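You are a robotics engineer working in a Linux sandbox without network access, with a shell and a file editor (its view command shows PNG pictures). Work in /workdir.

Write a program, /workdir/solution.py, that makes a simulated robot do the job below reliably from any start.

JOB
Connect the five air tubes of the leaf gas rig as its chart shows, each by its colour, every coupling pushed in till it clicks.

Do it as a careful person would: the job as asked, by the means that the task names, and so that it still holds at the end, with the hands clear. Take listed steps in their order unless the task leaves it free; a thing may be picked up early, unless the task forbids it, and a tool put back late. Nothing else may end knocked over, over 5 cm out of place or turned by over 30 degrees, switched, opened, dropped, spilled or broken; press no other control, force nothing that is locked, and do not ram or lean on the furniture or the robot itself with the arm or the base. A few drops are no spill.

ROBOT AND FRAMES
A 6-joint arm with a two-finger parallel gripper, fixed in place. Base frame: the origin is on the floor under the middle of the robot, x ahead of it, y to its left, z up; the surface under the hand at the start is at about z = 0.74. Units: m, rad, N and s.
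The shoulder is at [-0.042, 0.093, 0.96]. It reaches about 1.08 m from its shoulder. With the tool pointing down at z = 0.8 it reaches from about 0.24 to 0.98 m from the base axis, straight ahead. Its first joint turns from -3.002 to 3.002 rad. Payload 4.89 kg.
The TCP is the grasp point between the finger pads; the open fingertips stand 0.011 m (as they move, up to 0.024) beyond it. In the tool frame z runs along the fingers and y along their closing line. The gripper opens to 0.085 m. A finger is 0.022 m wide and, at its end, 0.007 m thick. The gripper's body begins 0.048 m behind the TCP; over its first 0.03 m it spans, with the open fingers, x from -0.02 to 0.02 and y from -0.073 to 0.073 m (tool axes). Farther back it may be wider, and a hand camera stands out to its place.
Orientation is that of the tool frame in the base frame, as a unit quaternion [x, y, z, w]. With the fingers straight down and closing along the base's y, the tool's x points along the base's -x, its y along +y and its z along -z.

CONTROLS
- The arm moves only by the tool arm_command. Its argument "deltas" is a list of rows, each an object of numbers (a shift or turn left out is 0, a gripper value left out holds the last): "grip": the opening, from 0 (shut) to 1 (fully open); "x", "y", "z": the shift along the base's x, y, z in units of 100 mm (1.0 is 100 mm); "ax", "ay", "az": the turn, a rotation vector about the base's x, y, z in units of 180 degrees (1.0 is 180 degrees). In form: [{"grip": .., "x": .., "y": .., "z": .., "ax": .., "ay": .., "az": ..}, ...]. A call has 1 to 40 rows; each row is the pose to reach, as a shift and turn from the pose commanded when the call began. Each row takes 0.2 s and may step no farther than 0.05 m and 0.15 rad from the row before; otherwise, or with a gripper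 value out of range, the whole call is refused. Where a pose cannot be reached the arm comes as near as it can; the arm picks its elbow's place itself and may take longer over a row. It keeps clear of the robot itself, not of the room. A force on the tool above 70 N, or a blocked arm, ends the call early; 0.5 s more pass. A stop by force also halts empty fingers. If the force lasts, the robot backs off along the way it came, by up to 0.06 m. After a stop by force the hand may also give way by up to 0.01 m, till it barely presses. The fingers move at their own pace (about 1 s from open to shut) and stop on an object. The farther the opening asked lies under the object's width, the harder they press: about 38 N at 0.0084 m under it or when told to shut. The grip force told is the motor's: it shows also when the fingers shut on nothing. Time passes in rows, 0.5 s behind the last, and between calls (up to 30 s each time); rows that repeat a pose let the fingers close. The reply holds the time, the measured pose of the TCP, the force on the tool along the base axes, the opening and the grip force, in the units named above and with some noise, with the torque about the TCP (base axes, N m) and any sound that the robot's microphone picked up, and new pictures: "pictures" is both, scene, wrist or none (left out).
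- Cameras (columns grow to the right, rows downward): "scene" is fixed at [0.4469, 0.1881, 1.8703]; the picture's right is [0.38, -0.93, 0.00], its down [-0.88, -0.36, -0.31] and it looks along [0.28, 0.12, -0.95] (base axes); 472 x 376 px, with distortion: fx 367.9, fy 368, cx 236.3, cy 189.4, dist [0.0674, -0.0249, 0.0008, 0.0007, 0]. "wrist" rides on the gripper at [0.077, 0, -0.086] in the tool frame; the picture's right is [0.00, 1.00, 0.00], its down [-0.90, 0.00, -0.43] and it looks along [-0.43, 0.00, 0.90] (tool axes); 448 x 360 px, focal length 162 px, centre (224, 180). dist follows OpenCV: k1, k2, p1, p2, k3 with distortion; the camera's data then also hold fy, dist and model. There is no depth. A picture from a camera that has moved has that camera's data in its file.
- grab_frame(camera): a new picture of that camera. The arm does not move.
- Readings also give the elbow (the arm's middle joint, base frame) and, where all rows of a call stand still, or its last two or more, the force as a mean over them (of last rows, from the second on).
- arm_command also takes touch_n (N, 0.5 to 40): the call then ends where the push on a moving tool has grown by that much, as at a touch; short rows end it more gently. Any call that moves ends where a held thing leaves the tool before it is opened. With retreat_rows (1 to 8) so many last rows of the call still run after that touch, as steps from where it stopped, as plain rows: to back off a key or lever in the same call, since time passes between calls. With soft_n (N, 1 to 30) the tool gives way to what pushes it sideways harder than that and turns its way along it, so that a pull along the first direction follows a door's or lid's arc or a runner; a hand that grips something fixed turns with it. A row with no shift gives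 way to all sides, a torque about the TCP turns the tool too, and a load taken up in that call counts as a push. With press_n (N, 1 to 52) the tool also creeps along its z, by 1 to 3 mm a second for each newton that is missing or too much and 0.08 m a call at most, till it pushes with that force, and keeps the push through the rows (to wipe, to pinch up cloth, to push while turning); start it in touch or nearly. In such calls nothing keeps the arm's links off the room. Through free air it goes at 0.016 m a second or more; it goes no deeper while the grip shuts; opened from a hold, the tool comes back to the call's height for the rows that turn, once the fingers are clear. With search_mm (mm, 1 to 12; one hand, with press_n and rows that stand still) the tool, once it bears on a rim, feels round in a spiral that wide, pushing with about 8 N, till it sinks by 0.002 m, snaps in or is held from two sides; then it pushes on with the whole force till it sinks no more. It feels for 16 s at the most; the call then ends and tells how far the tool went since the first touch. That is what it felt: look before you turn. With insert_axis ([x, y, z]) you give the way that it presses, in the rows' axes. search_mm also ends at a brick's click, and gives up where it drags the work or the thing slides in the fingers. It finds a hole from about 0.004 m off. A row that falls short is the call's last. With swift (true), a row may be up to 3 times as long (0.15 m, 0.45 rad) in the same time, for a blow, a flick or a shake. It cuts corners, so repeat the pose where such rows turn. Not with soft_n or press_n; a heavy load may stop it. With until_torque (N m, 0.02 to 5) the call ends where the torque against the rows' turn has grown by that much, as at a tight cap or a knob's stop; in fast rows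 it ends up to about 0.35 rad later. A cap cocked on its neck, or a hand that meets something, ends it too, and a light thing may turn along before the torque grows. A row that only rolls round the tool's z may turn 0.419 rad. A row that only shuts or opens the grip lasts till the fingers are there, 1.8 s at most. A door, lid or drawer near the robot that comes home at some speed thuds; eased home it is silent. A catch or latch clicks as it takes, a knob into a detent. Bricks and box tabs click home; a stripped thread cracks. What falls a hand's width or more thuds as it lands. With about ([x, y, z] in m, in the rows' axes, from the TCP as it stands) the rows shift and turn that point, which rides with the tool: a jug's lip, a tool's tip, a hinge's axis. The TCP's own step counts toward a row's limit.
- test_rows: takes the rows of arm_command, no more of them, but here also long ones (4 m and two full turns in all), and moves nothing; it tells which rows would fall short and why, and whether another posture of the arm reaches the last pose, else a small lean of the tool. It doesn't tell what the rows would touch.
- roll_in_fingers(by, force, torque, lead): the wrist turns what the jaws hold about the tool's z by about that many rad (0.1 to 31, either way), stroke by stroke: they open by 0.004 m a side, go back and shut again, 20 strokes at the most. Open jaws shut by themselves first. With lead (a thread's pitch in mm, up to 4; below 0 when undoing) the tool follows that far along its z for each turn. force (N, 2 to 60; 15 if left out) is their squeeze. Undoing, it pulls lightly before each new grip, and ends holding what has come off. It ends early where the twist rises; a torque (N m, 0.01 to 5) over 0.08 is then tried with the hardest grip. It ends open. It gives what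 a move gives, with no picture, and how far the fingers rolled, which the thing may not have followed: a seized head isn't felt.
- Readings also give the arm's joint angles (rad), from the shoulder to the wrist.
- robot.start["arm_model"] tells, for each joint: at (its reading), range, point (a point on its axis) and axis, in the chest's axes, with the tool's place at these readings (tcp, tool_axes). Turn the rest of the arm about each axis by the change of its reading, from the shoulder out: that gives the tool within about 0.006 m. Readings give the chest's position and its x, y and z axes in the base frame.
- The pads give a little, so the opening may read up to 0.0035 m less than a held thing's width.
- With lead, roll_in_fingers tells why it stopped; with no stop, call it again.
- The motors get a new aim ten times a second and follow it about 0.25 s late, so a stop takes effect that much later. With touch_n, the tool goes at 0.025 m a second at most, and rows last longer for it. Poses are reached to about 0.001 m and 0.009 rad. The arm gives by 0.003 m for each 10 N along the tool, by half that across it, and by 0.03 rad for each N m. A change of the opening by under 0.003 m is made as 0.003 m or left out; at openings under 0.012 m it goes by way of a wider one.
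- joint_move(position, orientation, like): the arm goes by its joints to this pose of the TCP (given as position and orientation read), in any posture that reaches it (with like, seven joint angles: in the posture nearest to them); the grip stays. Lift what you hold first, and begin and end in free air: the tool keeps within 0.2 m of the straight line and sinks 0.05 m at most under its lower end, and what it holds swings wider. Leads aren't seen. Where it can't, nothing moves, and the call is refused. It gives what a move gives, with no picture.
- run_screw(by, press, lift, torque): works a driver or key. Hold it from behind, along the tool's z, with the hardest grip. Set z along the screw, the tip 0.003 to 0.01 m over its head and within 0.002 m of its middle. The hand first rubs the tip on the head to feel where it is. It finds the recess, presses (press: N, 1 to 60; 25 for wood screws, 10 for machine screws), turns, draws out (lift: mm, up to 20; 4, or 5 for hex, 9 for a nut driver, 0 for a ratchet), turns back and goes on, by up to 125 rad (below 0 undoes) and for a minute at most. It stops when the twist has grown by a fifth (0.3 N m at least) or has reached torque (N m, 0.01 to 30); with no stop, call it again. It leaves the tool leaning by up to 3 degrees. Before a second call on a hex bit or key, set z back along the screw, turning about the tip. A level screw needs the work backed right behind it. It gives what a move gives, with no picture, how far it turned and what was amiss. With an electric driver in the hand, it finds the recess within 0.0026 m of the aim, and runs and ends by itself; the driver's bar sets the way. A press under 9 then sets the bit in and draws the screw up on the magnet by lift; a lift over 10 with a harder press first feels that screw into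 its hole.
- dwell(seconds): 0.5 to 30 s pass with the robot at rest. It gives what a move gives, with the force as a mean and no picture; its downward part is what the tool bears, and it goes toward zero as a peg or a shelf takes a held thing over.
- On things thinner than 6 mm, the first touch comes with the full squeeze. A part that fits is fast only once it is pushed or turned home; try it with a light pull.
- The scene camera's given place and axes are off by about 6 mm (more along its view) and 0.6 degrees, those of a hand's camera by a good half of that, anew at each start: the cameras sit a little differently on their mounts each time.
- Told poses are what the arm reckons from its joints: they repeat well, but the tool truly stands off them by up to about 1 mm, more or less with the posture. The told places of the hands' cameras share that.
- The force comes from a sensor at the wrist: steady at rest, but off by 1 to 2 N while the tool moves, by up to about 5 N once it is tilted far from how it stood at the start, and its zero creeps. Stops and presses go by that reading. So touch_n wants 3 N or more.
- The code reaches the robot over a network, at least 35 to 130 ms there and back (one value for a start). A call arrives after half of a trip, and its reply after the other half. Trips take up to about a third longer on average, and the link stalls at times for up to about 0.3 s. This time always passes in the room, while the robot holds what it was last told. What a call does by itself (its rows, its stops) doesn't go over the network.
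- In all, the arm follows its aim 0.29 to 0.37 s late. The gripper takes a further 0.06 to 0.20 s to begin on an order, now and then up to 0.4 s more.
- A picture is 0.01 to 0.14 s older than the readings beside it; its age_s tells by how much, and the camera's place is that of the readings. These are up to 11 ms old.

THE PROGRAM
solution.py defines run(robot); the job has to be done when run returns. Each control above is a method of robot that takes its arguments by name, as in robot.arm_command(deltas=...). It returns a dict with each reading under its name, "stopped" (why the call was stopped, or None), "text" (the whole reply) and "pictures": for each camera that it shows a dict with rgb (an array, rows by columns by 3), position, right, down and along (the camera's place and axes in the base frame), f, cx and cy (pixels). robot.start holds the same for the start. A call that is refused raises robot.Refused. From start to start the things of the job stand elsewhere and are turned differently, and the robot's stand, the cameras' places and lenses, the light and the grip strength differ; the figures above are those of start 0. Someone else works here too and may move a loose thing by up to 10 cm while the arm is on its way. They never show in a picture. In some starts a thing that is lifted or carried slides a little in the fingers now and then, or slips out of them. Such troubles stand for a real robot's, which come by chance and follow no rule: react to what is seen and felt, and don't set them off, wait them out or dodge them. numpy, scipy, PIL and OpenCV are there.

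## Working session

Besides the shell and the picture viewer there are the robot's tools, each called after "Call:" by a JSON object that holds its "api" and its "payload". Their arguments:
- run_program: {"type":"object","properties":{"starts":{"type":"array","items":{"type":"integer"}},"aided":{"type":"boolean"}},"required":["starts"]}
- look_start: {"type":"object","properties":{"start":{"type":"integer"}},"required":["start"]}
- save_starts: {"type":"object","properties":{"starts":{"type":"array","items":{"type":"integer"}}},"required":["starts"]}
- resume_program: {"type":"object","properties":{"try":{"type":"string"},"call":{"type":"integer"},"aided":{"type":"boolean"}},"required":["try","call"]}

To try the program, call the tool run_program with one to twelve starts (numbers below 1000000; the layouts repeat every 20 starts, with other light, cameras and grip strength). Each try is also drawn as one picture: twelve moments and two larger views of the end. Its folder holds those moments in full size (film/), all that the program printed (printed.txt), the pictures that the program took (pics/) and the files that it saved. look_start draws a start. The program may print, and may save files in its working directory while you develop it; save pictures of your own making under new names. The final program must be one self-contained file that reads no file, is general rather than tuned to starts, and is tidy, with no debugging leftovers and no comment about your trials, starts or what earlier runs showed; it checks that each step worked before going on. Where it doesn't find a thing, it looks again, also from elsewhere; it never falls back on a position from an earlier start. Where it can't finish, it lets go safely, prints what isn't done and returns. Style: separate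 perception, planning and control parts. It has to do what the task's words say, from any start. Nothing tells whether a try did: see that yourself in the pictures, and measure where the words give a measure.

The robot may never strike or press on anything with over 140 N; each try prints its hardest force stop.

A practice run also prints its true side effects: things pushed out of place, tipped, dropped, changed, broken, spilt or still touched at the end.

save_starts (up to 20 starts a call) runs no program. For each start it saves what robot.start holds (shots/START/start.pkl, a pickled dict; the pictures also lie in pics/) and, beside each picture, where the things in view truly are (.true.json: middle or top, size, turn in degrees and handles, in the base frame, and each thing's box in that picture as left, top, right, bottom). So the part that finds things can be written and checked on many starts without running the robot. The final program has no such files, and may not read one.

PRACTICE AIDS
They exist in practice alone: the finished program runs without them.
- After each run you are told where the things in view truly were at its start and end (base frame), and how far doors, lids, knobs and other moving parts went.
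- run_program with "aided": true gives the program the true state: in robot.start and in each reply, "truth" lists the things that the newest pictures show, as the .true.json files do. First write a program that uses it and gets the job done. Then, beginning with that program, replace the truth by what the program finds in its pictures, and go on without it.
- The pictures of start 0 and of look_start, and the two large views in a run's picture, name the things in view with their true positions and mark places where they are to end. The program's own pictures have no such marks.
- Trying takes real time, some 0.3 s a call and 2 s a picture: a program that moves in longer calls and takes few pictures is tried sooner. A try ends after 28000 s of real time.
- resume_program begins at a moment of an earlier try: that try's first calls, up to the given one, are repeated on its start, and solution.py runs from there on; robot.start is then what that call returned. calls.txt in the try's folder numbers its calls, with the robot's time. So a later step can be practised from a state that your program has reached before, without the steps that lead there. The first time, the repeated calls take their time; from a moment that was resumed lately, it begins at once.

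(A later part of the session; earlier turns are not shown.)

View /workdir/v/sc0.png

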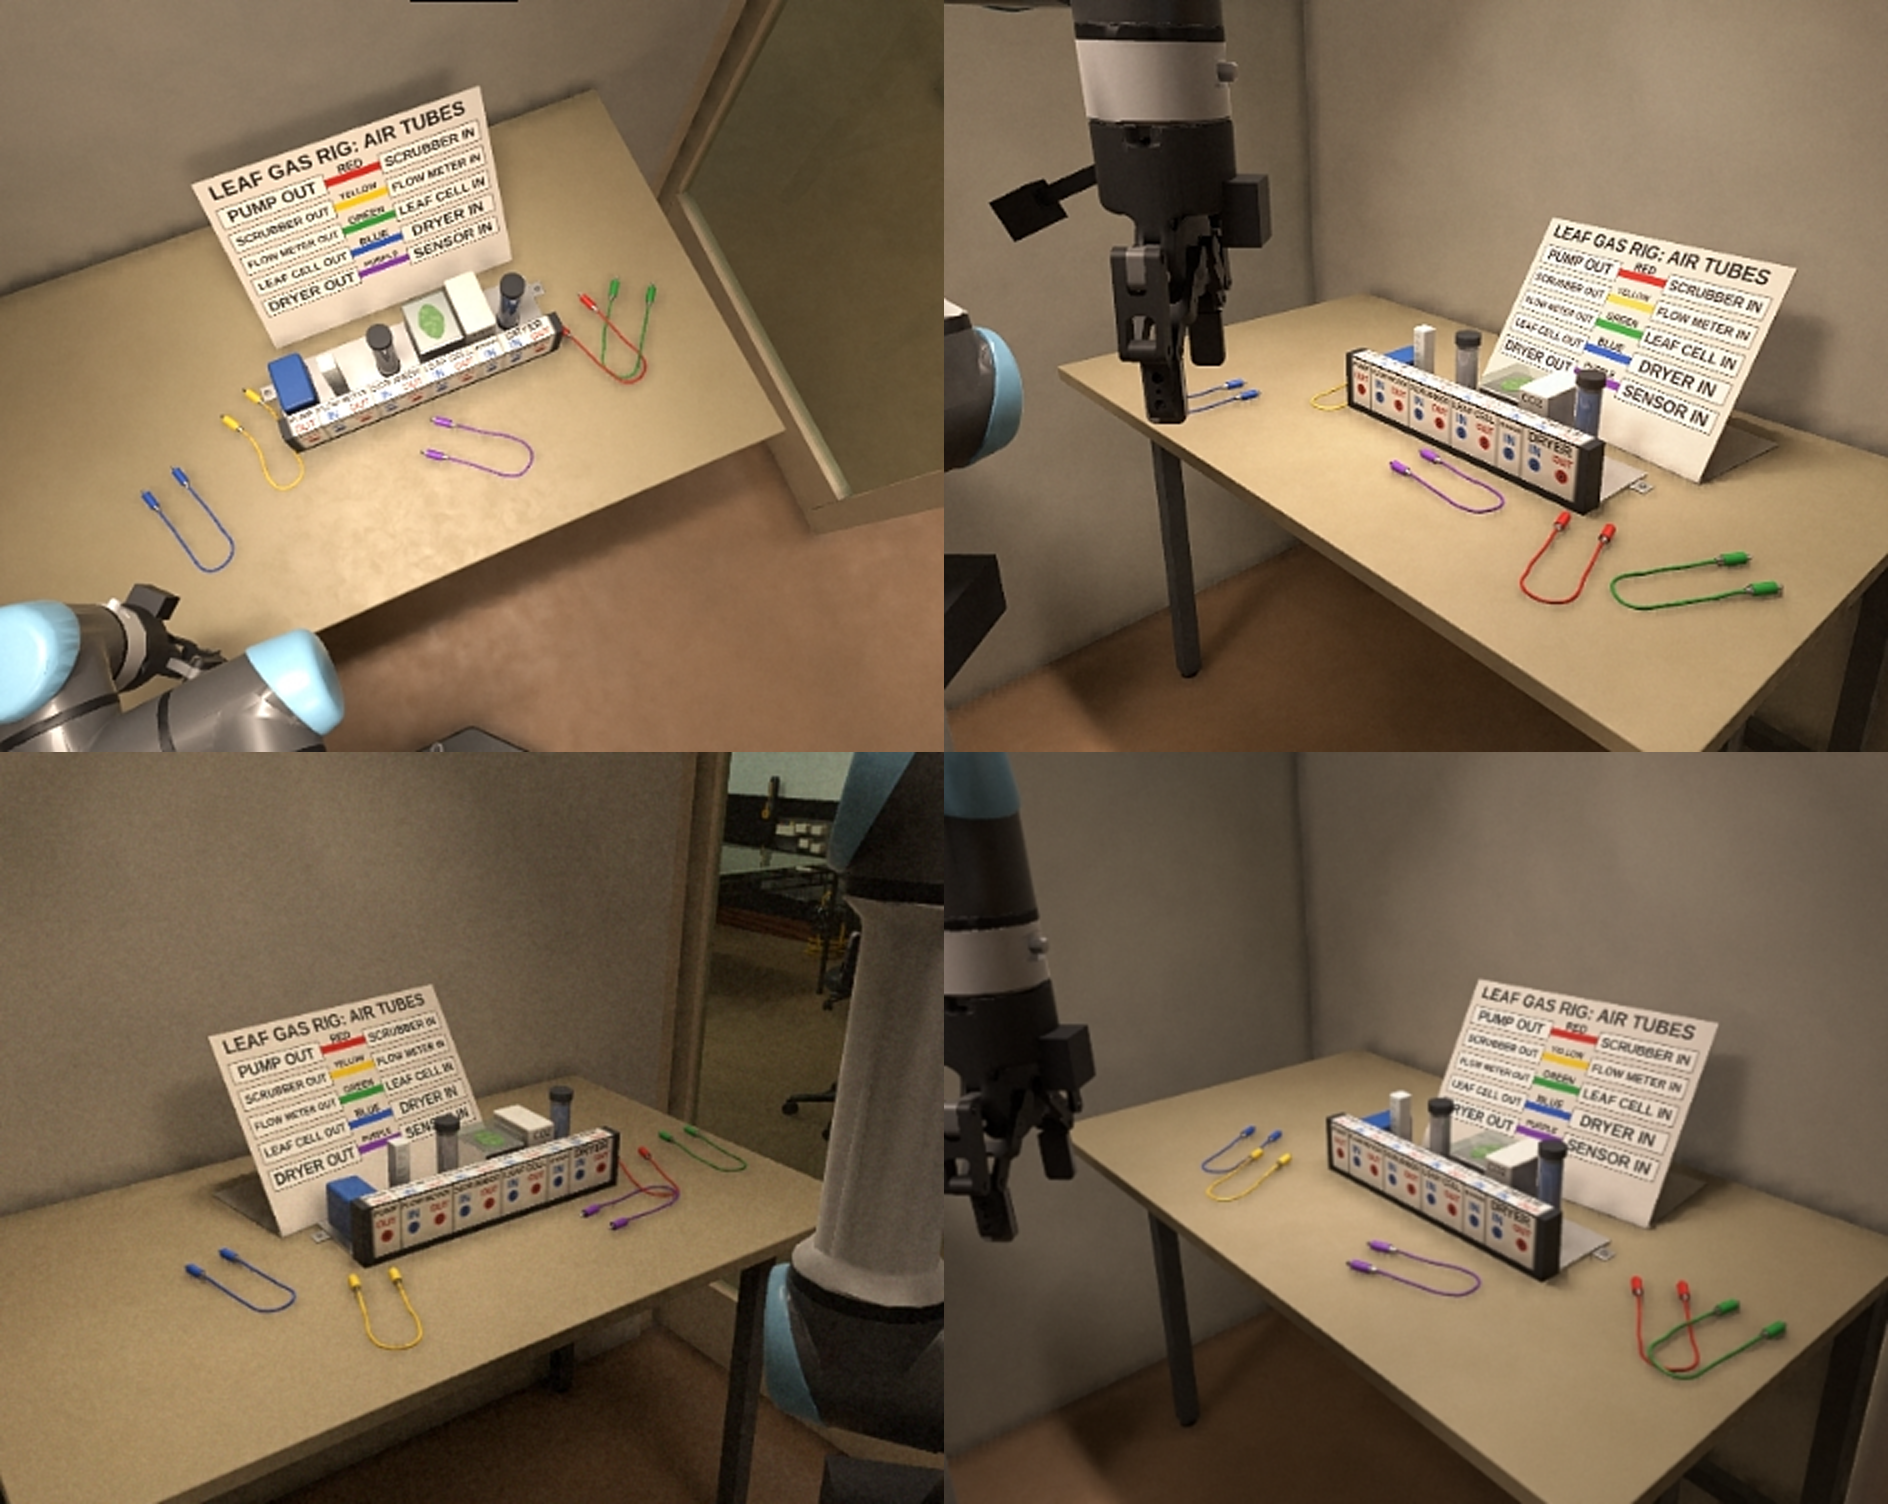

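View /workdir/v/sc1.png

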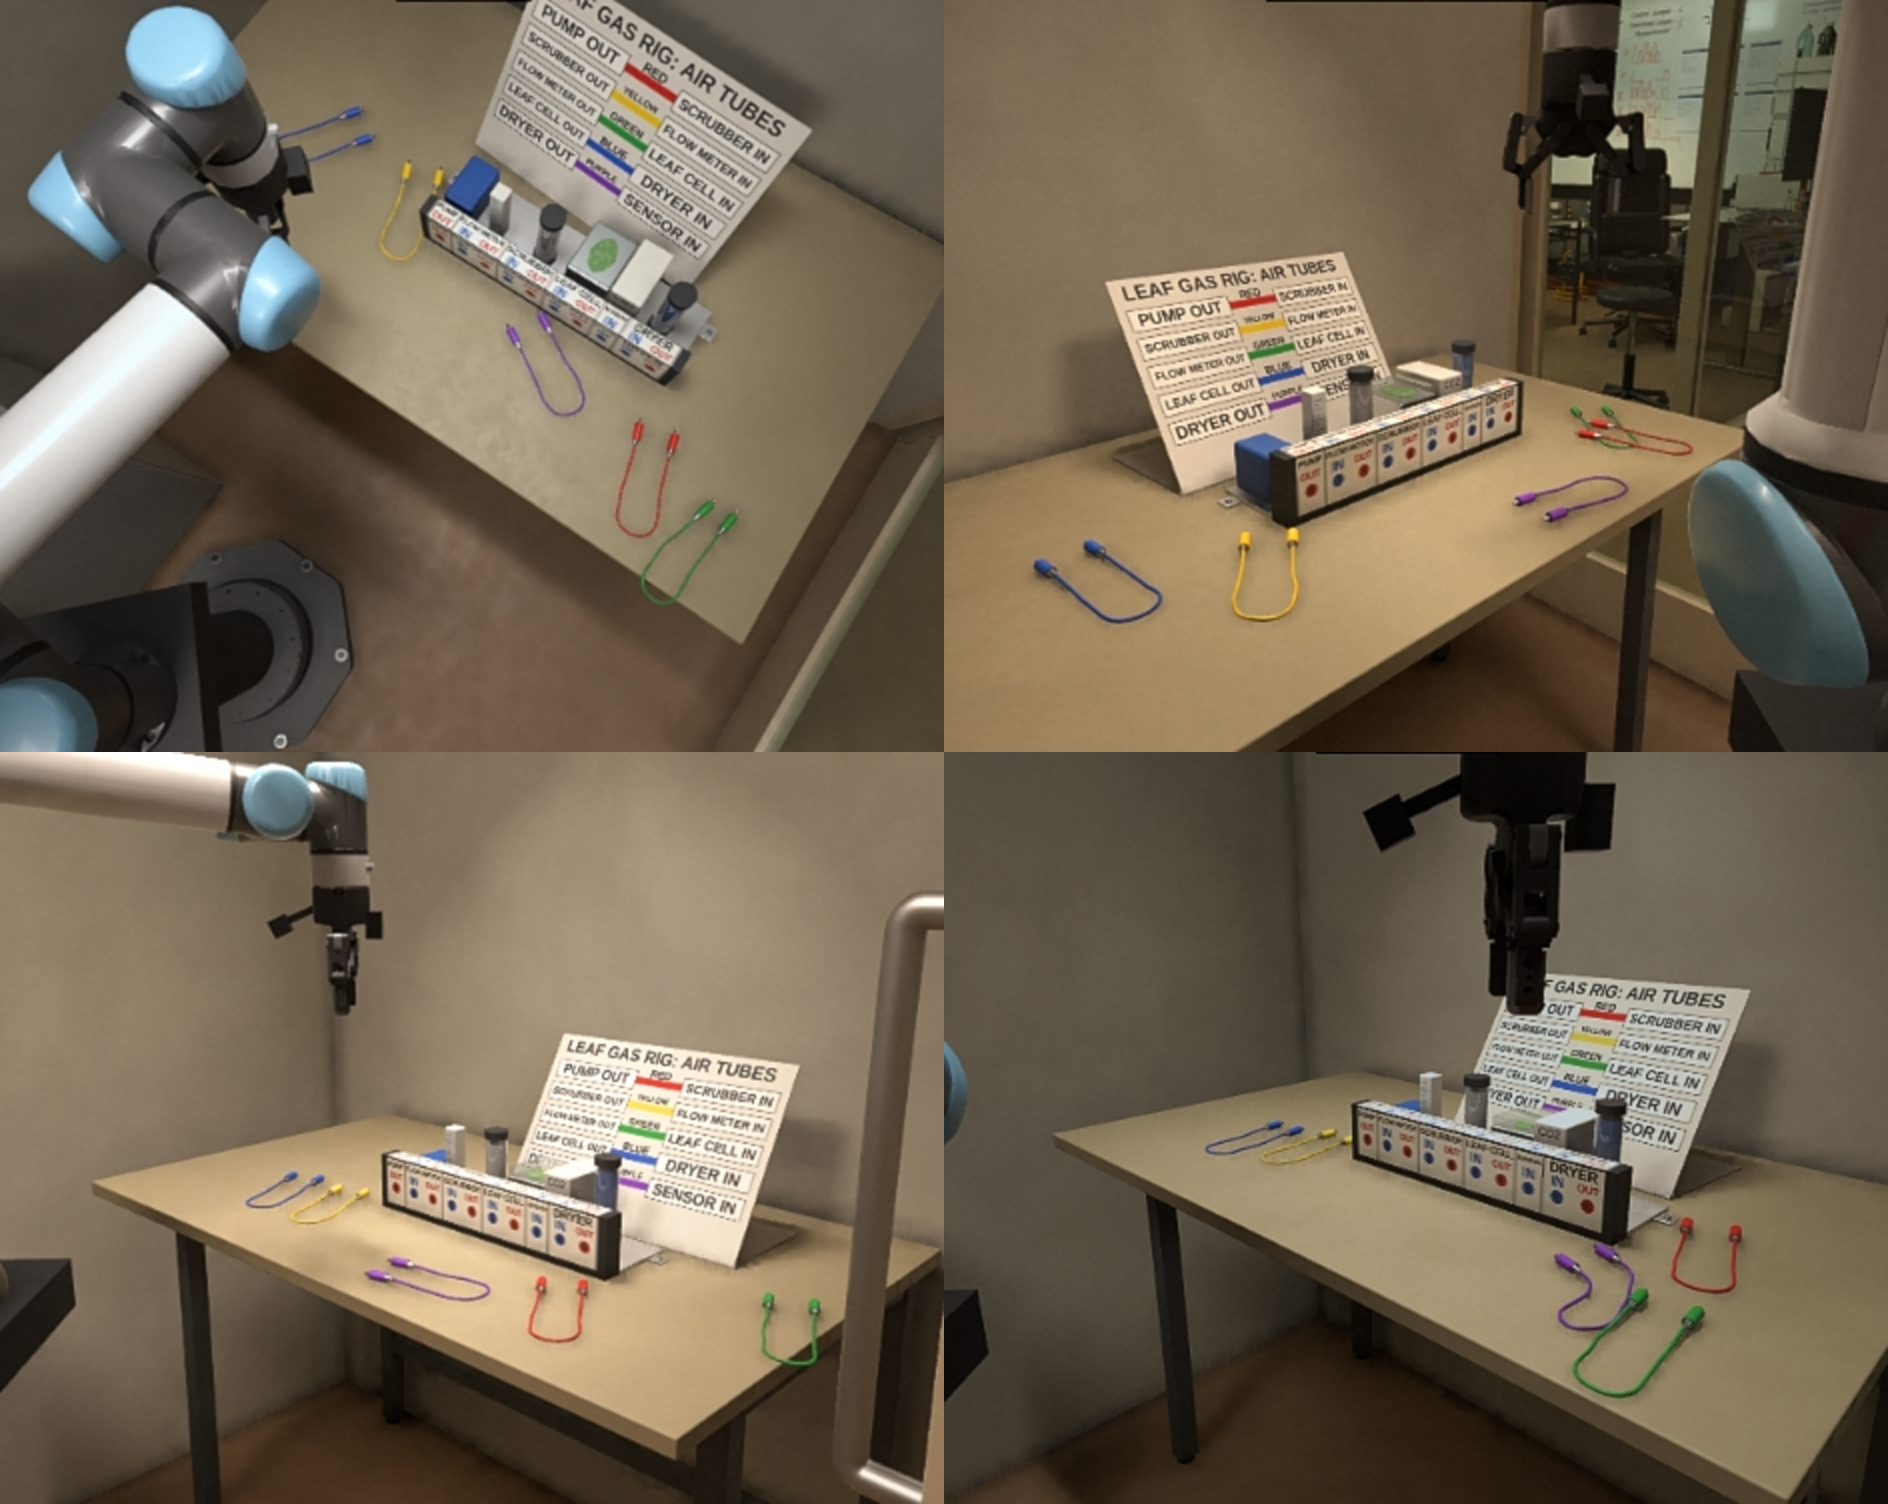

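View /workdir/v/sc2.png

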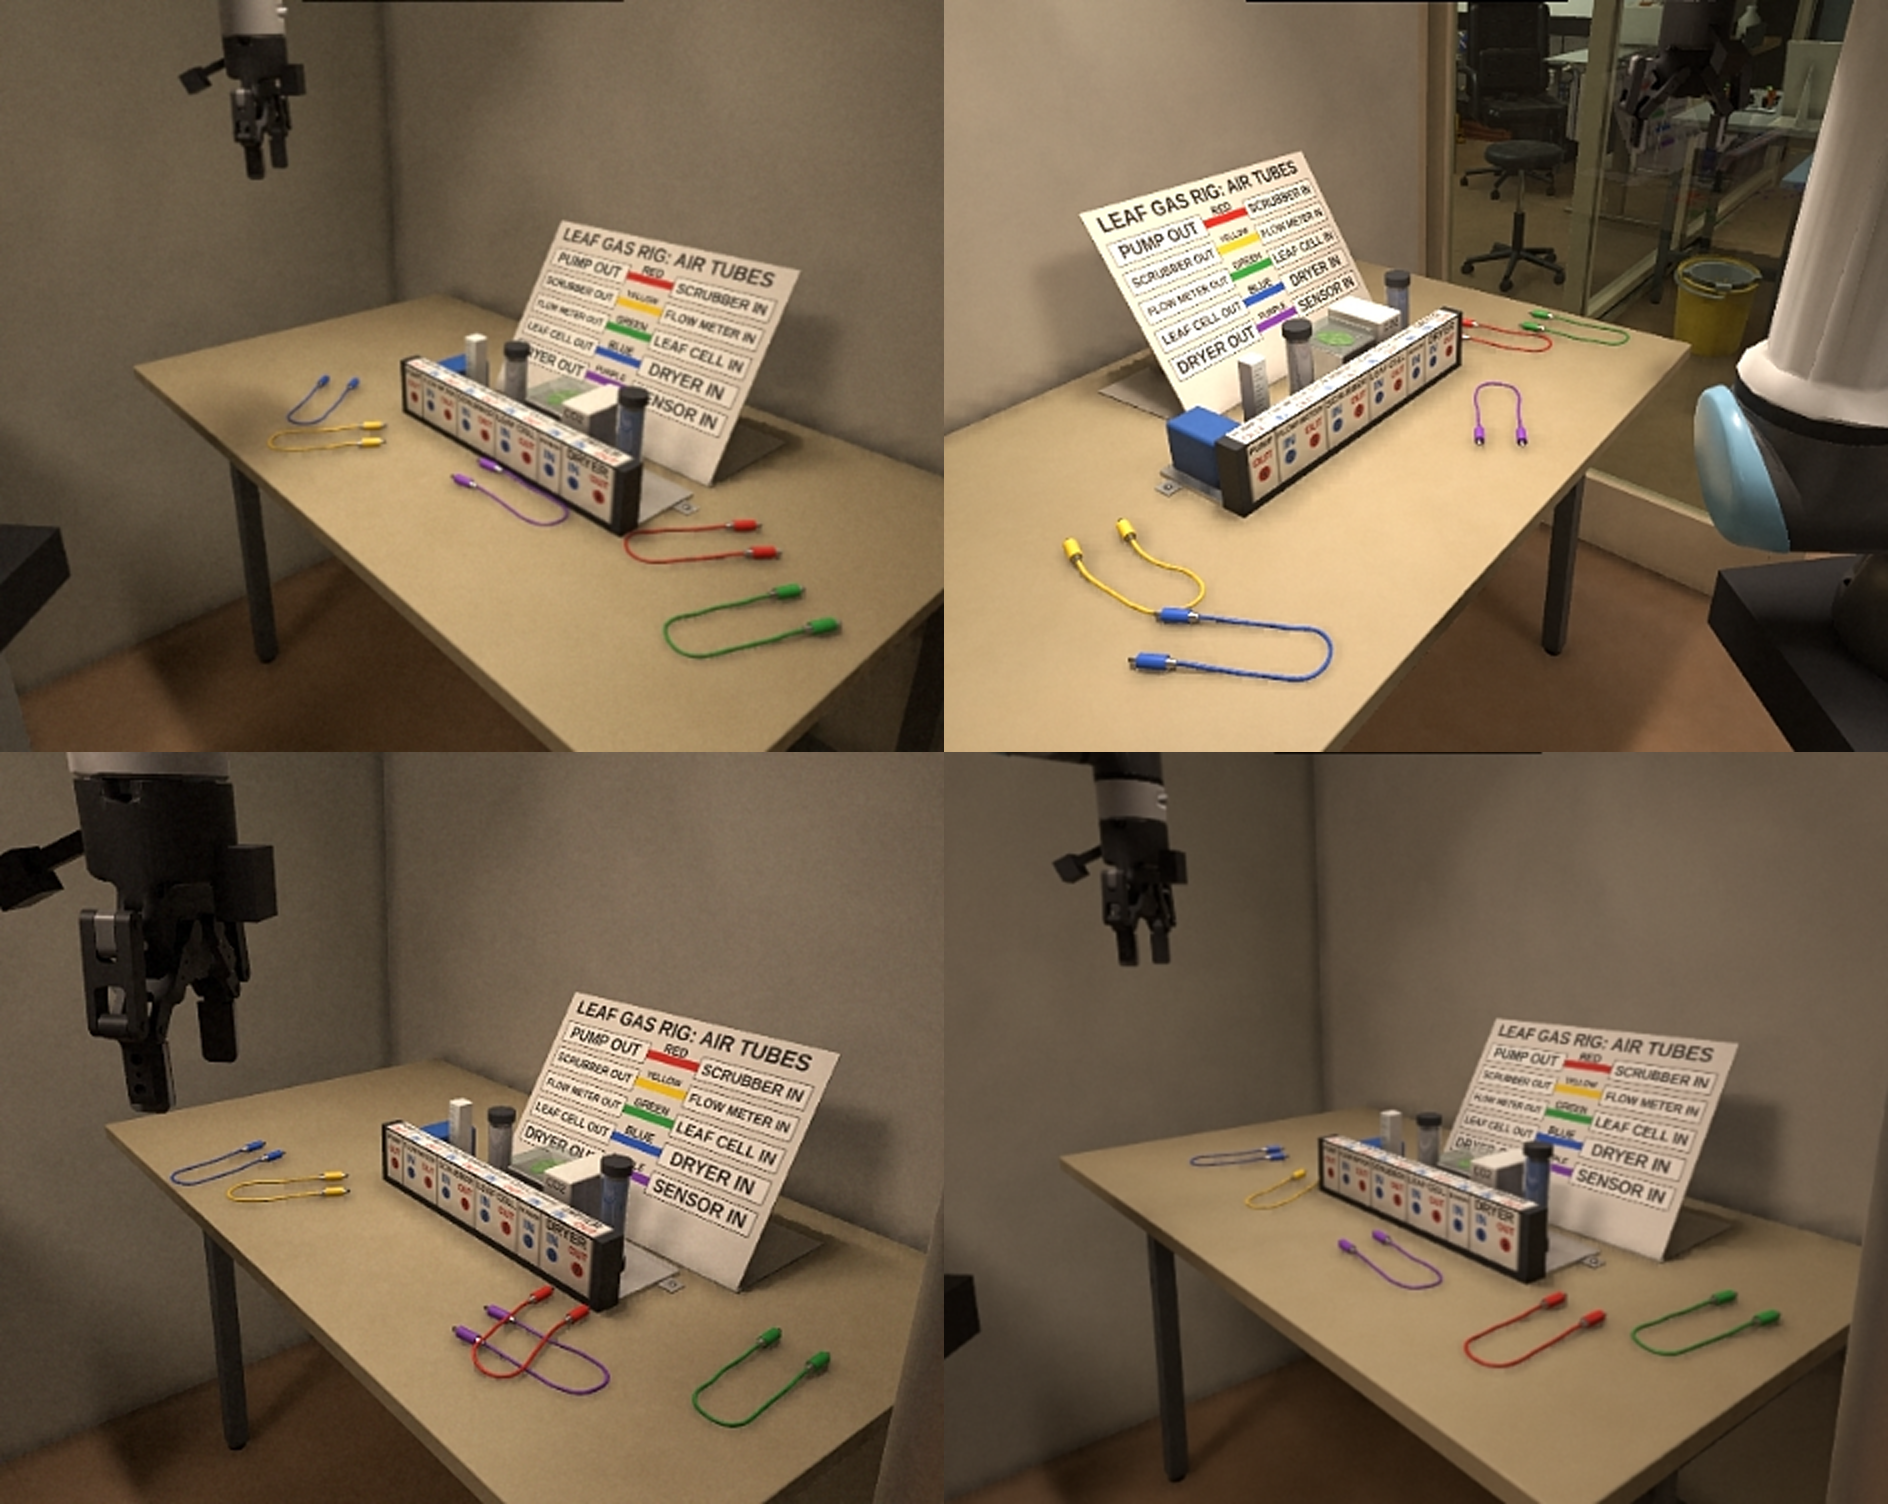

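View /workdir/v/sc3.png

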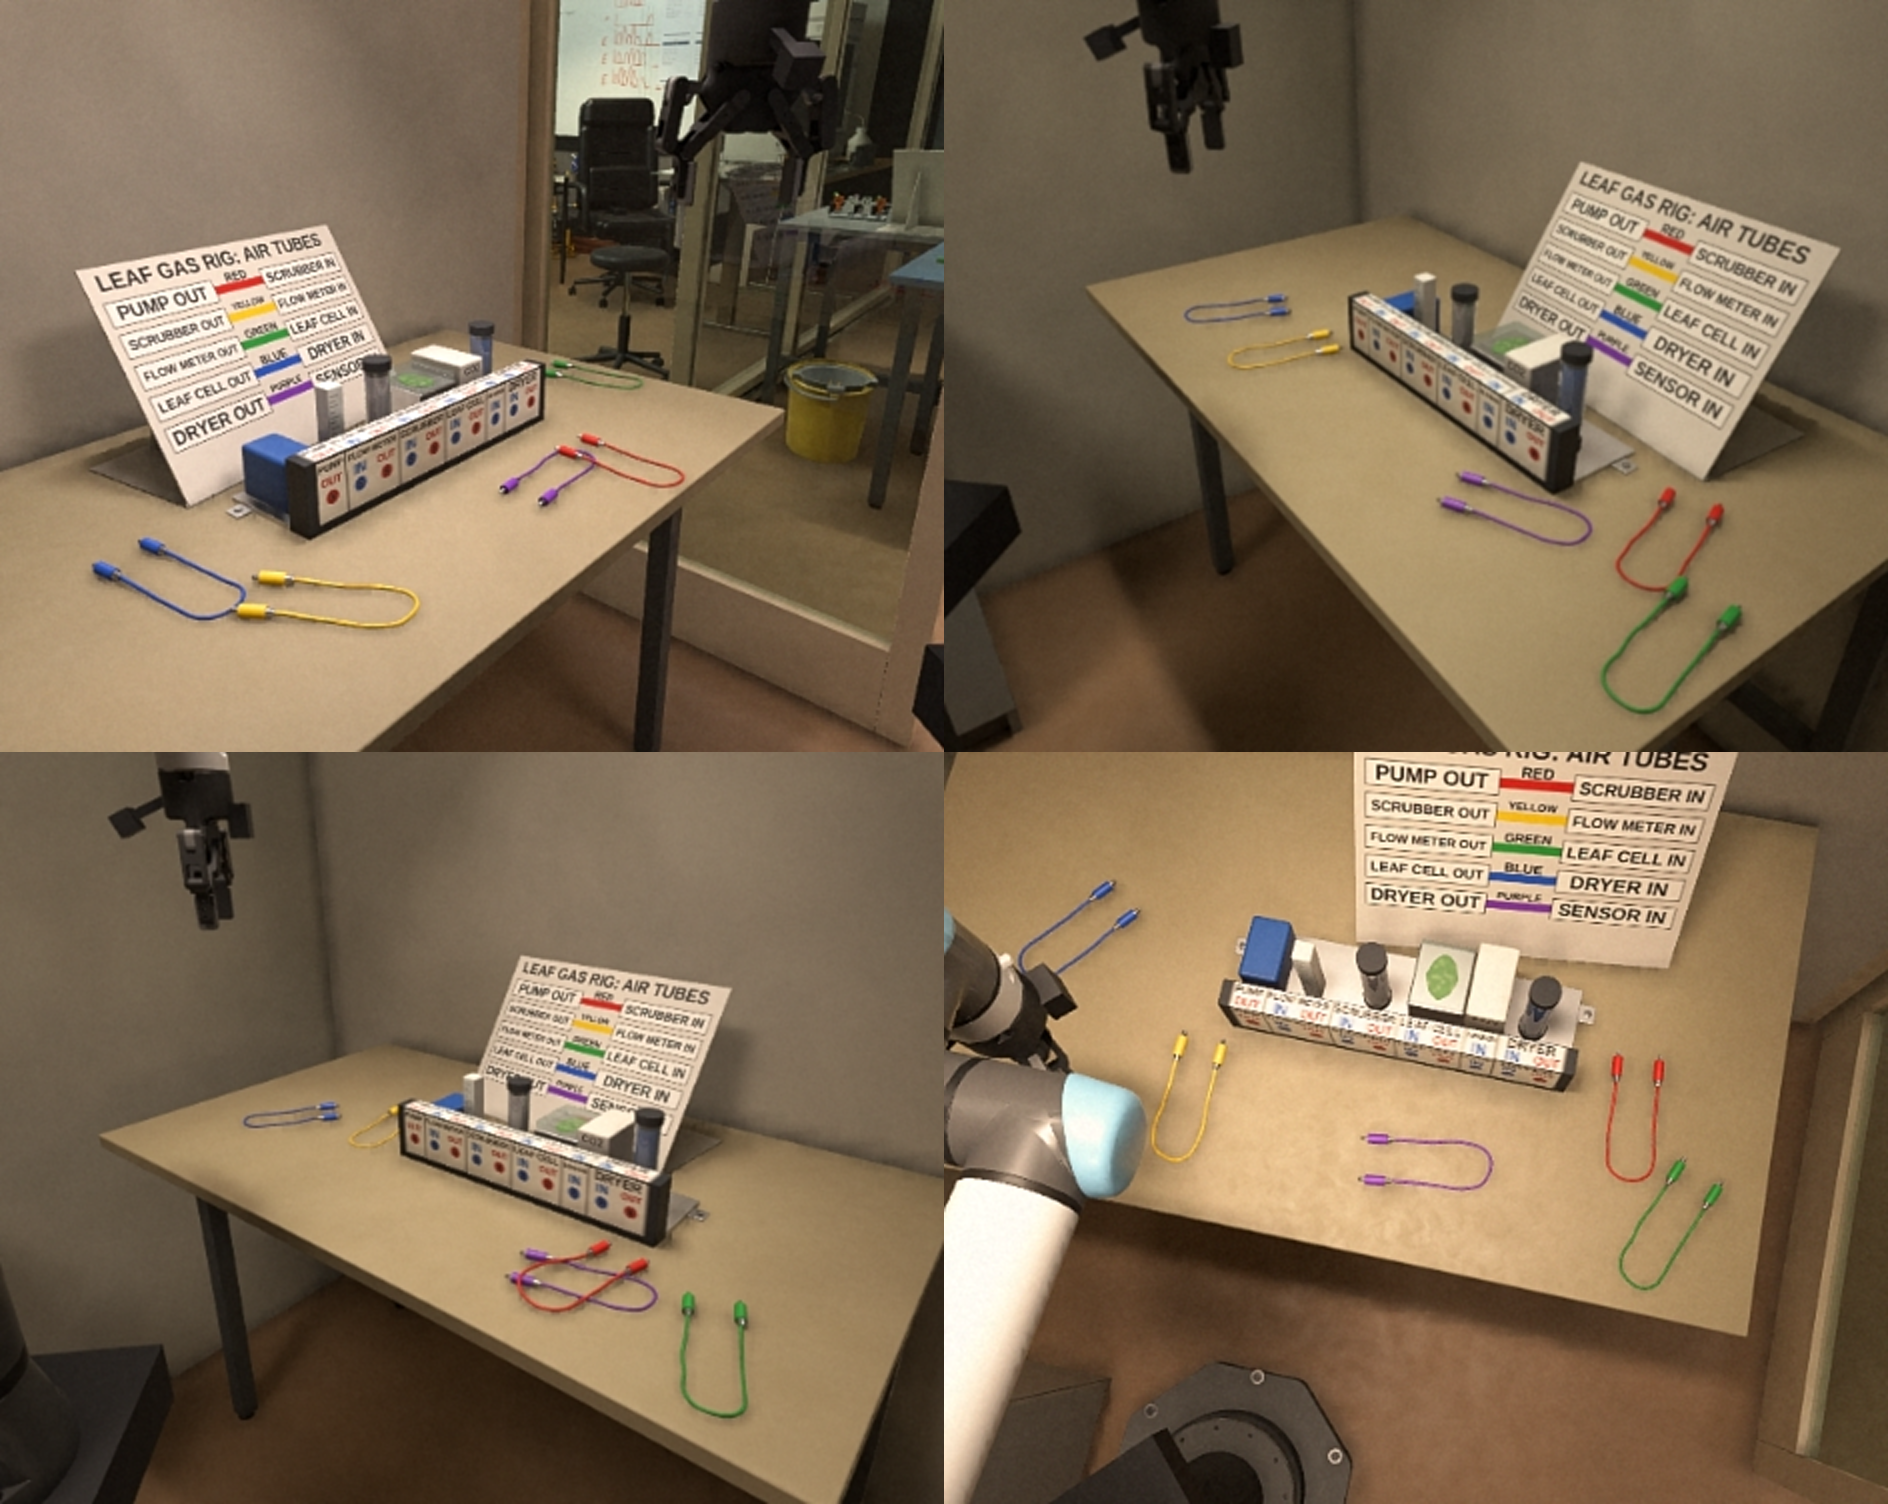

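View /workdir/v/sc4.png

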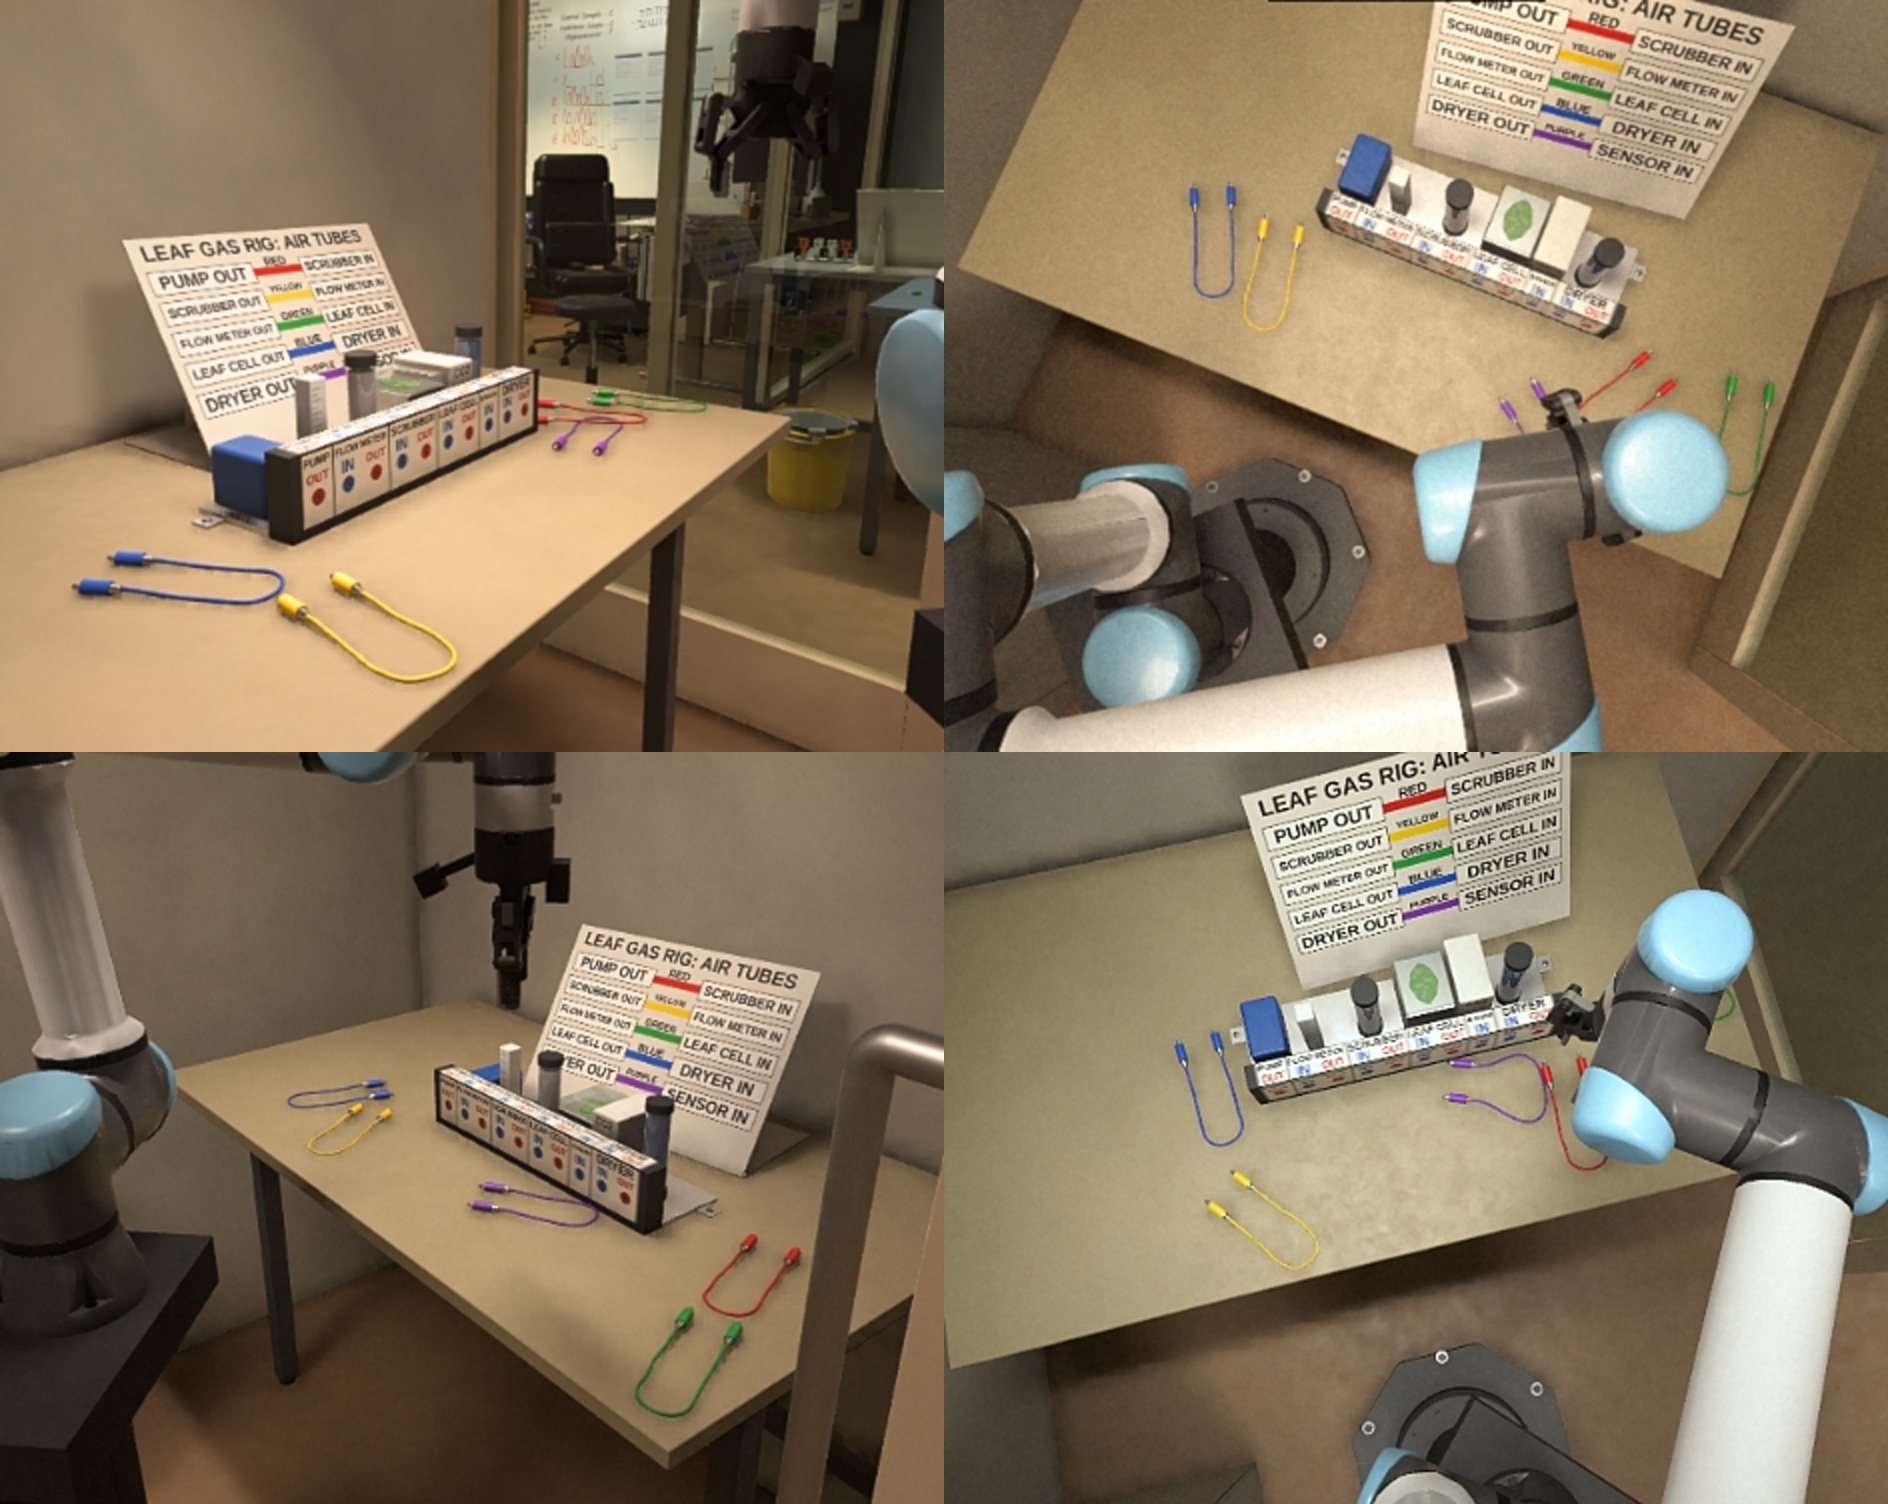

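```bash
cd /workdir; python3 -c "
import pickle,json,numpy as np
for i in range(20):
    s=pickle.load(open(f'shots/{i}/start.pkl','rb'))
    print(i,s['position'],s['orientation'],'chest',s['chest position'],s['joint angles'], 'f',s['pictures']['wrist']['f'], s['pictures']['wrist']['rgb'].shape, list(s['pictures']['wrist'].keys())[7:], s['pictures']['scene']['rgb'].shape, s['pictures']['scene'].get('model'))
    t=json.load(open(f'shots/{i}/pics/000_scene.true.json'))['things']
    print('    ',' '.join(f\"{x['name'][0]}({x['centre'][0]:.2f},{x['centre'][1]:.2f},{x['centre'][2]:.3f})\" for x in t if 'coup' in x['name']), set(x['name'] for x in t if 'coup' not in x['name'] and 'tube' not in x['name']))
"
python3 -c "
import cv2,numpy as np
ims=[cv2.imread(f'shots/{i}/pics/000_wrist.png') for i in range(20)]
cv2.imwrite(f'v/wr.png',np.vstack([np.hstack(ims[4*r:4*r+4]) for r in range(5)]))
"
```

```text
0 [0.302, 0.4646, 1.0492] [0.002, 1.0, 0.0, 0.001] chest [0.0, 0.0001, 0.9599] [0.833, 0.059, 0.0, 1.751, 1.813, 1.573, 0.836] f 162.1 (360, 448, 3) ['age_s', 'rgb'] (376, 472, 3) radial
     r(0.98,0.19,0.747) y(0.57,0.64,0.746) y(0.62,0.63,0.746) g(1.02,0.16,0.746) g(1.03,0.10,0.746) b(0.41,0.70,0.746) b(0.46,0.68,0.746) p(0.64,0.33,0.746) p(0.69,0.34,0.746) set()
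1 [0.4363, -0.0881, 1.08] [0.0, 1.0, 0.0, 0.0] chest [0.0, -0.0001, 0.9599] [-0.583, -0.304, 0.0, 1.984, 1.681, 1.571, -0.585] f 162.1 (360, 448, 3) ['age_s', 'rgb'] (376, 472, 3) radial
     r(0.75,0.29,0.746) r(0.79,0.27,0.746) g(0.92,0.22,0.746) g(0.94,0.17,0.746) b(0.26,0.70,0.746) b(0.30,0.66,0.746) p(0.55,0.42,0.746) p(0.59,0.45,0.746) set()
2 [0.5977, 0.0274, 1.094] [0.0, 1.0, 0.001, 0.0] chest [-0.0, -0.0, 0.9599] [-0.201, 0.077, 0.0, 1.618, 1.693, 1.569, -0.201] f 162.1 (360, 448, 3) ['age_s', 'rgb'] (376, 472, 3) radial
     r(0.91,0.36,0.746) r(0.93,0.31,0.746) y(0.45,0.67,0.746) y(0.47,0.62,0.746) g(1.00,0.28,0.746) g(1.04,0.23,0.746) b(0.44,0.88,0.746) b(0.48,0.86,0.746) p(0.67,0.34,0.746) p(0.70,0.38,0.746) set()
3 [0.4356, -0.0703, 1.0567] [0.0, 1.0, 0.0, 0.001] chest [0.0001, -0.0002, 0.9601] [-0.543, -0.307, 0.0, 2.049, 1.742, 1.571, -0.543] f 162.1 (360, 448, 3) ['age_s', 'rgb'] (376, 472, 3) radial
     r(0.96,0.31,0.746) r(1.01,0.30,0.746) y(0.40,0.67,0.746) y(0.45,0.65,0.746) g(1.06,0.27,0.747) g(1.09,0.23,0.746) b(0.37,0.76,0.746) b(0.42,0.74,0.746) p(0.61,0.33,0.746) p(0.64,0.38,0.746) set()
4 [0.4039, 0.4862, 1.0745] [0.0, 1.0, 0.0, 0.0] chest [0.0001, -0.0002, 0.96] [0.728, 0.22, 0.0, 1.499, 1.719, 1.571, 0.728] f 162.1 (360, 448, 3) ['age_s', 'rgb'] (376, 472, 3) radial
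     r(0.82,0.22,0.746) r(0.87,0.19,0.746) y(0.56,0.71,0.746) y(0.60,0.69,0.746) g(0.89,0.09,0.746) g(0.92,0.07,0.746) b(0.49,0.83,0.746) b(0.50,0.78,0.746) p(0.67,0.40,0.746) p(0.72,0.42,0.746) set()
5 [0.521, 0.2063, 1.1192] [0.0, 1.0, 0.0, 0.0] chest [0.0001, -0.0001, 0.96] [0.152, -0.01, 0.0, 1.642, 1.632, 1.571, 0.152] f 162.1 (360, 448, 3) ['age_s', 'rgb'] (376, 472, 3) radial
     r(0.80,0.11,0.747) r(0.84,0.08,0.747) y(0.45,0.57,0.746) y(0.46,0.52,0.746) g(0.90,0.10,0.746) g(0.91,0.05,0.746) b(0.40,0.77,0.746) b(0.44,0.73,0.746) p(0.52,0.20,0.746) p(0.56,0.23,0.746) set()
6 [0.4984, 0.2843, 1.1015] [0.0, 1.0, 0.0, 0.001] chest [0.0001, -0.0, 0.96] [0.316, 0.035, 0.0, 1.642, 1.679, 1.571, 0.314] f 162.1 (360, 448, 3) ['age_s', 'rgb'] (376, 472, 3) radial
     r(0.76,0.15,0.746) r(0.81,0.14,0.746) y(0.44,0.56,0.746) y(0.49,0.54,0.746) g(1.04,0.10,0.746) g(1.09,0.08,0.746) b(0.36,0.64,0.746) b(0.41,0.62,0.746) p(0.54,0.18,0.746) p(0.57,0.23,0.746) set()
7 [0.6049, 0.0277, 1.0679] [0.0, 1.0, 0.0, 0.001] chest [0.0002, -0.0001, 0.96] [-0.197, 0.103, 0.0, 1.656, 1.759, 1.571, -0.197] f 162.1 (360, 448, 3) ['age_s', 'rgb'] (376, 472, 3) radial
     r(0.87,0.36,0.746) r(0.92,0.33,0.746) y(0.41,0.75,0.746) y(0.45,0.71,0.746) g(0.76,0.19,0.746) g(0.80,0.15,0.746) b(0.31,0.80,0.746) b(0.35,0.77,0.746) p(0.71,0.26,0.746) p(0.76,0.28,0.746) set()
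8 [0.3169, 0.4626, 1.1354] [0.0, 1.0, 0.0, 0.001] chest [-0.0001, 0.0001, 0.96] [0.808, 0.047, 0.0, 1.543, 1.59, 1.571, 0.808] f 162.1 (360, 448, 3) ['age_s', 'rgb'] (376, 472, 3) radial
     r(0.92,0.28,0.746) r(0.93,0.22,0.746) y(0.42,0.50,0.746) y(0.43,0.45,0.746) g(0.94,0.15,0.746) g(0.96,0.10,0.746) b(0.30,0.66,0.746) b(0.36,0.65,0.746) p(0.58,0.35,0.746) p(0.61,0.39,0.746) set()
9 [0.5603, 0.0262, 1.0938] [0.0, 1.0, -0.001, 0.001] chest [-0.0002, 0.0, 0.9601] [-0.218, -0.016, 0.0, 1.712, 1.698, 1.571, -0.218] f 162.1 (360, 448, 3) ['age_s', 'rgb'] (376, 472, 3) radial
     r(0.84,0.21,0.746) y(0.36,0.73,0.746) y(0.38,0.69,0.746) g(0.81,0.10,0.746) g(0.85,0.07,0.746) b(0.19,0.64,0.746) b(0.24,0.62,0.746) p(0.48,0.21,0.746) p(0.50,0.27,0.746) set()
10 [0.5488, -0.1165, 1.138] [0.0, 1.0, 0.0, 0.0] chest [0.0, -0.0001, 0.9601] [-0.504, -0.017, 0.0, 1.602, 1.583, 1.571, -0.504] f 162.1 (360, 448, 3) ['age_s', 'rgb'] (376, 472, 3) radial
     r(0.74,0.30,0.746) r(0.79,0.27,0.746) y(0.42,0.58,0.746) y(0.44,0.53,0.746) g(0.99,0.25,0.746) g(1.03,0.22,0.746) b(0.26,0.68,0.746) b(0.31,0.65,0.746) p(0.67,0.21,0.746) p(0.70,0.25,0.746) set()
11 [0.2682, 0.3629, 1.1151] [-0.001, 1.0, 0.0, 0.001] chest [0.0002, -0.0001, 0.9599] [0.724, -0.227, 0.0, 1.841, 1.614, 1.573, 0.723] f 162.1 (360, 448, 3) ['age_s', 'rgb'] (376, 472, 3) radial
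     r(0.77,0.23,0.746) r(0.81,0.19,0.746) y(0.37,0.66,0.746) y(0.42,0.64,0.746) g(0.96,0.26,0.746) g(0.99,0.22,0.746) b(0.29,0.81,0.746) b(0.31,0.76,0.746) p(0.51,0.36,0.746) p(0.55,0.39,0.746) set()
12 [0.3654, 0.2312, 1.1216] [0.0, 1.0, 0.001, 0.001] chest [-0.0, 0.0, 0.9599] [0.29, -0.319, 0.0, 1.89, 1.573, 1.571, 0.29] f 162.1 (360, 448, 3) ['age_s', 'rgb'] (376, 472, 3) radial
     r(0.64,0.31,0.747) r(0.68,0.27,0.746) y(0.33,0.67,0.746) y(0.38,0.66,0.746) g(0.96,0.27,0.746) g(1.01,0.24,0.746) b(0.41,0.83,0.746) b(0.45,0.80,0.746) p(0.52,0.36,0.746) p(0.55,0.40,0.746) set()
13 [0.3385, 0.3198, 1.1131] [0.0, 1.0, 0.001, 0.0] chest [-0.0001, -0.0001, 0.9601] [0.532, -0.211, 0.0, 1.834, 1.623, 1.569, 0.532] f 162.1 (360, 448, 3) ['age_s', 'rgb'] (376, 472, 3) radial
     r(0.87,0.29,0.746) r(0.92,0.27,0.746) y(0.37,0.62,0.746) y(0.40,0.58,0.746) g(0.86,0.15,0.746) g(0.91,0.12,0.746) b(0.26,0.74,0.746) b(0.28,0.69,0.746) p(0.63,0.24,0.746) p(0.64,0.29,0.746) set()
14 [0.1859, 0.4895, 1.1401] [0.0, 1.0, 0.0, 0.0] chest [-0.0, 0.0002, 0.96] [1.051, -0.01, 0.0, 1.59, 1.578, 1.571, 1.051] f 162.1 (360, 448, 3) ['age_s', 'rgb'] (376, 472, 3) radial
     r(0.63,0.31,0.746) r(0.67,0.27,0.747) y(0.38,0.81,0.746) y(0.42,0.78,0.746) g(0.70,0.19,0.746) g(0.75,0.17,0.746) b(0.25,0.85,0.746) b(0.26,0.80,0.746) p(0.53,0.26,0.746) p(0.55,0.31,0.746) set()
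15 [0.3399, 0.4713, 1.0598] [-0.001, 1.0, -0.001, -0.001] chest [0.0, 0.0001, 0.96] [0.789, 0.113, 0.0, 1.663, 1.775, 1.571, 0.785] f 162.1 (360, 448, 3) ['age_s', 'rgb'] (376, 472, 3) radial
     r(0.89,0.20,0.746) r(0.93,0.16,0.746) y(0.42,0.54,0.746) y(0.46,0.50,0.746) g(0.87,0.04,0.746) g(0.89,-0.01,0.746) b(0.44,0.79,0.746) b(0.45,0.73,0.746) p(0.54,0.25,0.746) p(0.57,0.29,0.746) set()
16 [0.5576, 0.0591, 1.0719] [0.0, 1.0, 0.0, 0.0] chest [-0.0002, -0.0001, 0.9601] [-0.152, -0.007, 0.0, 1.759, 1.754, 1.571, -0.152] f 162.1 (360, 448, 3) ['age_s', 'rgb'] (376, 472, 3) radial
     r(0.81,0.24,0.747) r(0.89,0.21,0.746) y(0.33,0.56,0.746) y(0.36,0.51,0.746) g(0.88,0.12,0.746) g(0.93,0.10,0.746) b(0.39,0.72,0.746) b(0.44,0.70,0.746) p(0.67,0.19,0.746) p(0.70,0.23,0.746) set()
17 [0.5604, 0.0161, 1.1103] [0.0, 1.0, 0.0, 0.0] chest [0.0001, -0.0002, 0.9601] [-0.239, -0.019, 0.0, 1.674, 1.653, 1.571, -0.239] f 162.1 (360, 448, 3) ['age_s', 'rgb'] (376, 472, 3) radial
     r(0.78,0.09,0.746) r(0.79,0.04,0.746) y(0.34,0.49,0.746) y(0.38,0.46,0.746) g(0.88,0.01,0.746) g(0.92,-0.03,0.746) b(0.26,0.57,0.746) b(0.31,0.55,0.746) p(0.57,0.10,0.746) p(0.62,0.11,0.746) set()
18 [0.5108, 0.1349, 1.1118] [0.0, 1.0, 0.0, 0.0] chest [-0.0, 0.0, 0.9599] [0.002, -0.094, 0.0, 1.738, 1.644, 1.571, 0.002] f 162.1 (360, 448, 3) ['age_s', 'rgb'] (376, 472, 3) radial
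     r(0.80,0.27,0.746) r(0.84,0.24,0.746) y(0.22,0.61,0.746) y(0.27,0.60,0.746) g(0.71,0.10,0.746) g(0.76,0.08,0.746) b(0.23,0.73,0.746) b(0.25,0.68,0.746) p(0.46,0.32,0.746) p(0.47,0.38,0.746) set()
19 [0.5519, 0.2172, 1.063] [-0.003, 1.0, -0.002, -0.001] chest [-0.0, 0.0001, 0.9599] [0.166, 0.089, 0.0, 1.682, 1.768, 1.574, 0.159] f 162.1 (360, 448, 3) ['age_s', 'rgb'] (376, 472, 3) radial
     r(0.60,0.26,0.746) r(0.64,0.22,0.746) y(0.19,0.56,0.746) y(0.24,0.56,0.746) g(0.87,0.23,0.746) g(0.92,0.20,0.746) b(0.35,0.74,0.746) b(0.40,0.70,0.746) p(0.51,0.36,0.746) p(0.56,0.38,0.746) set()
```

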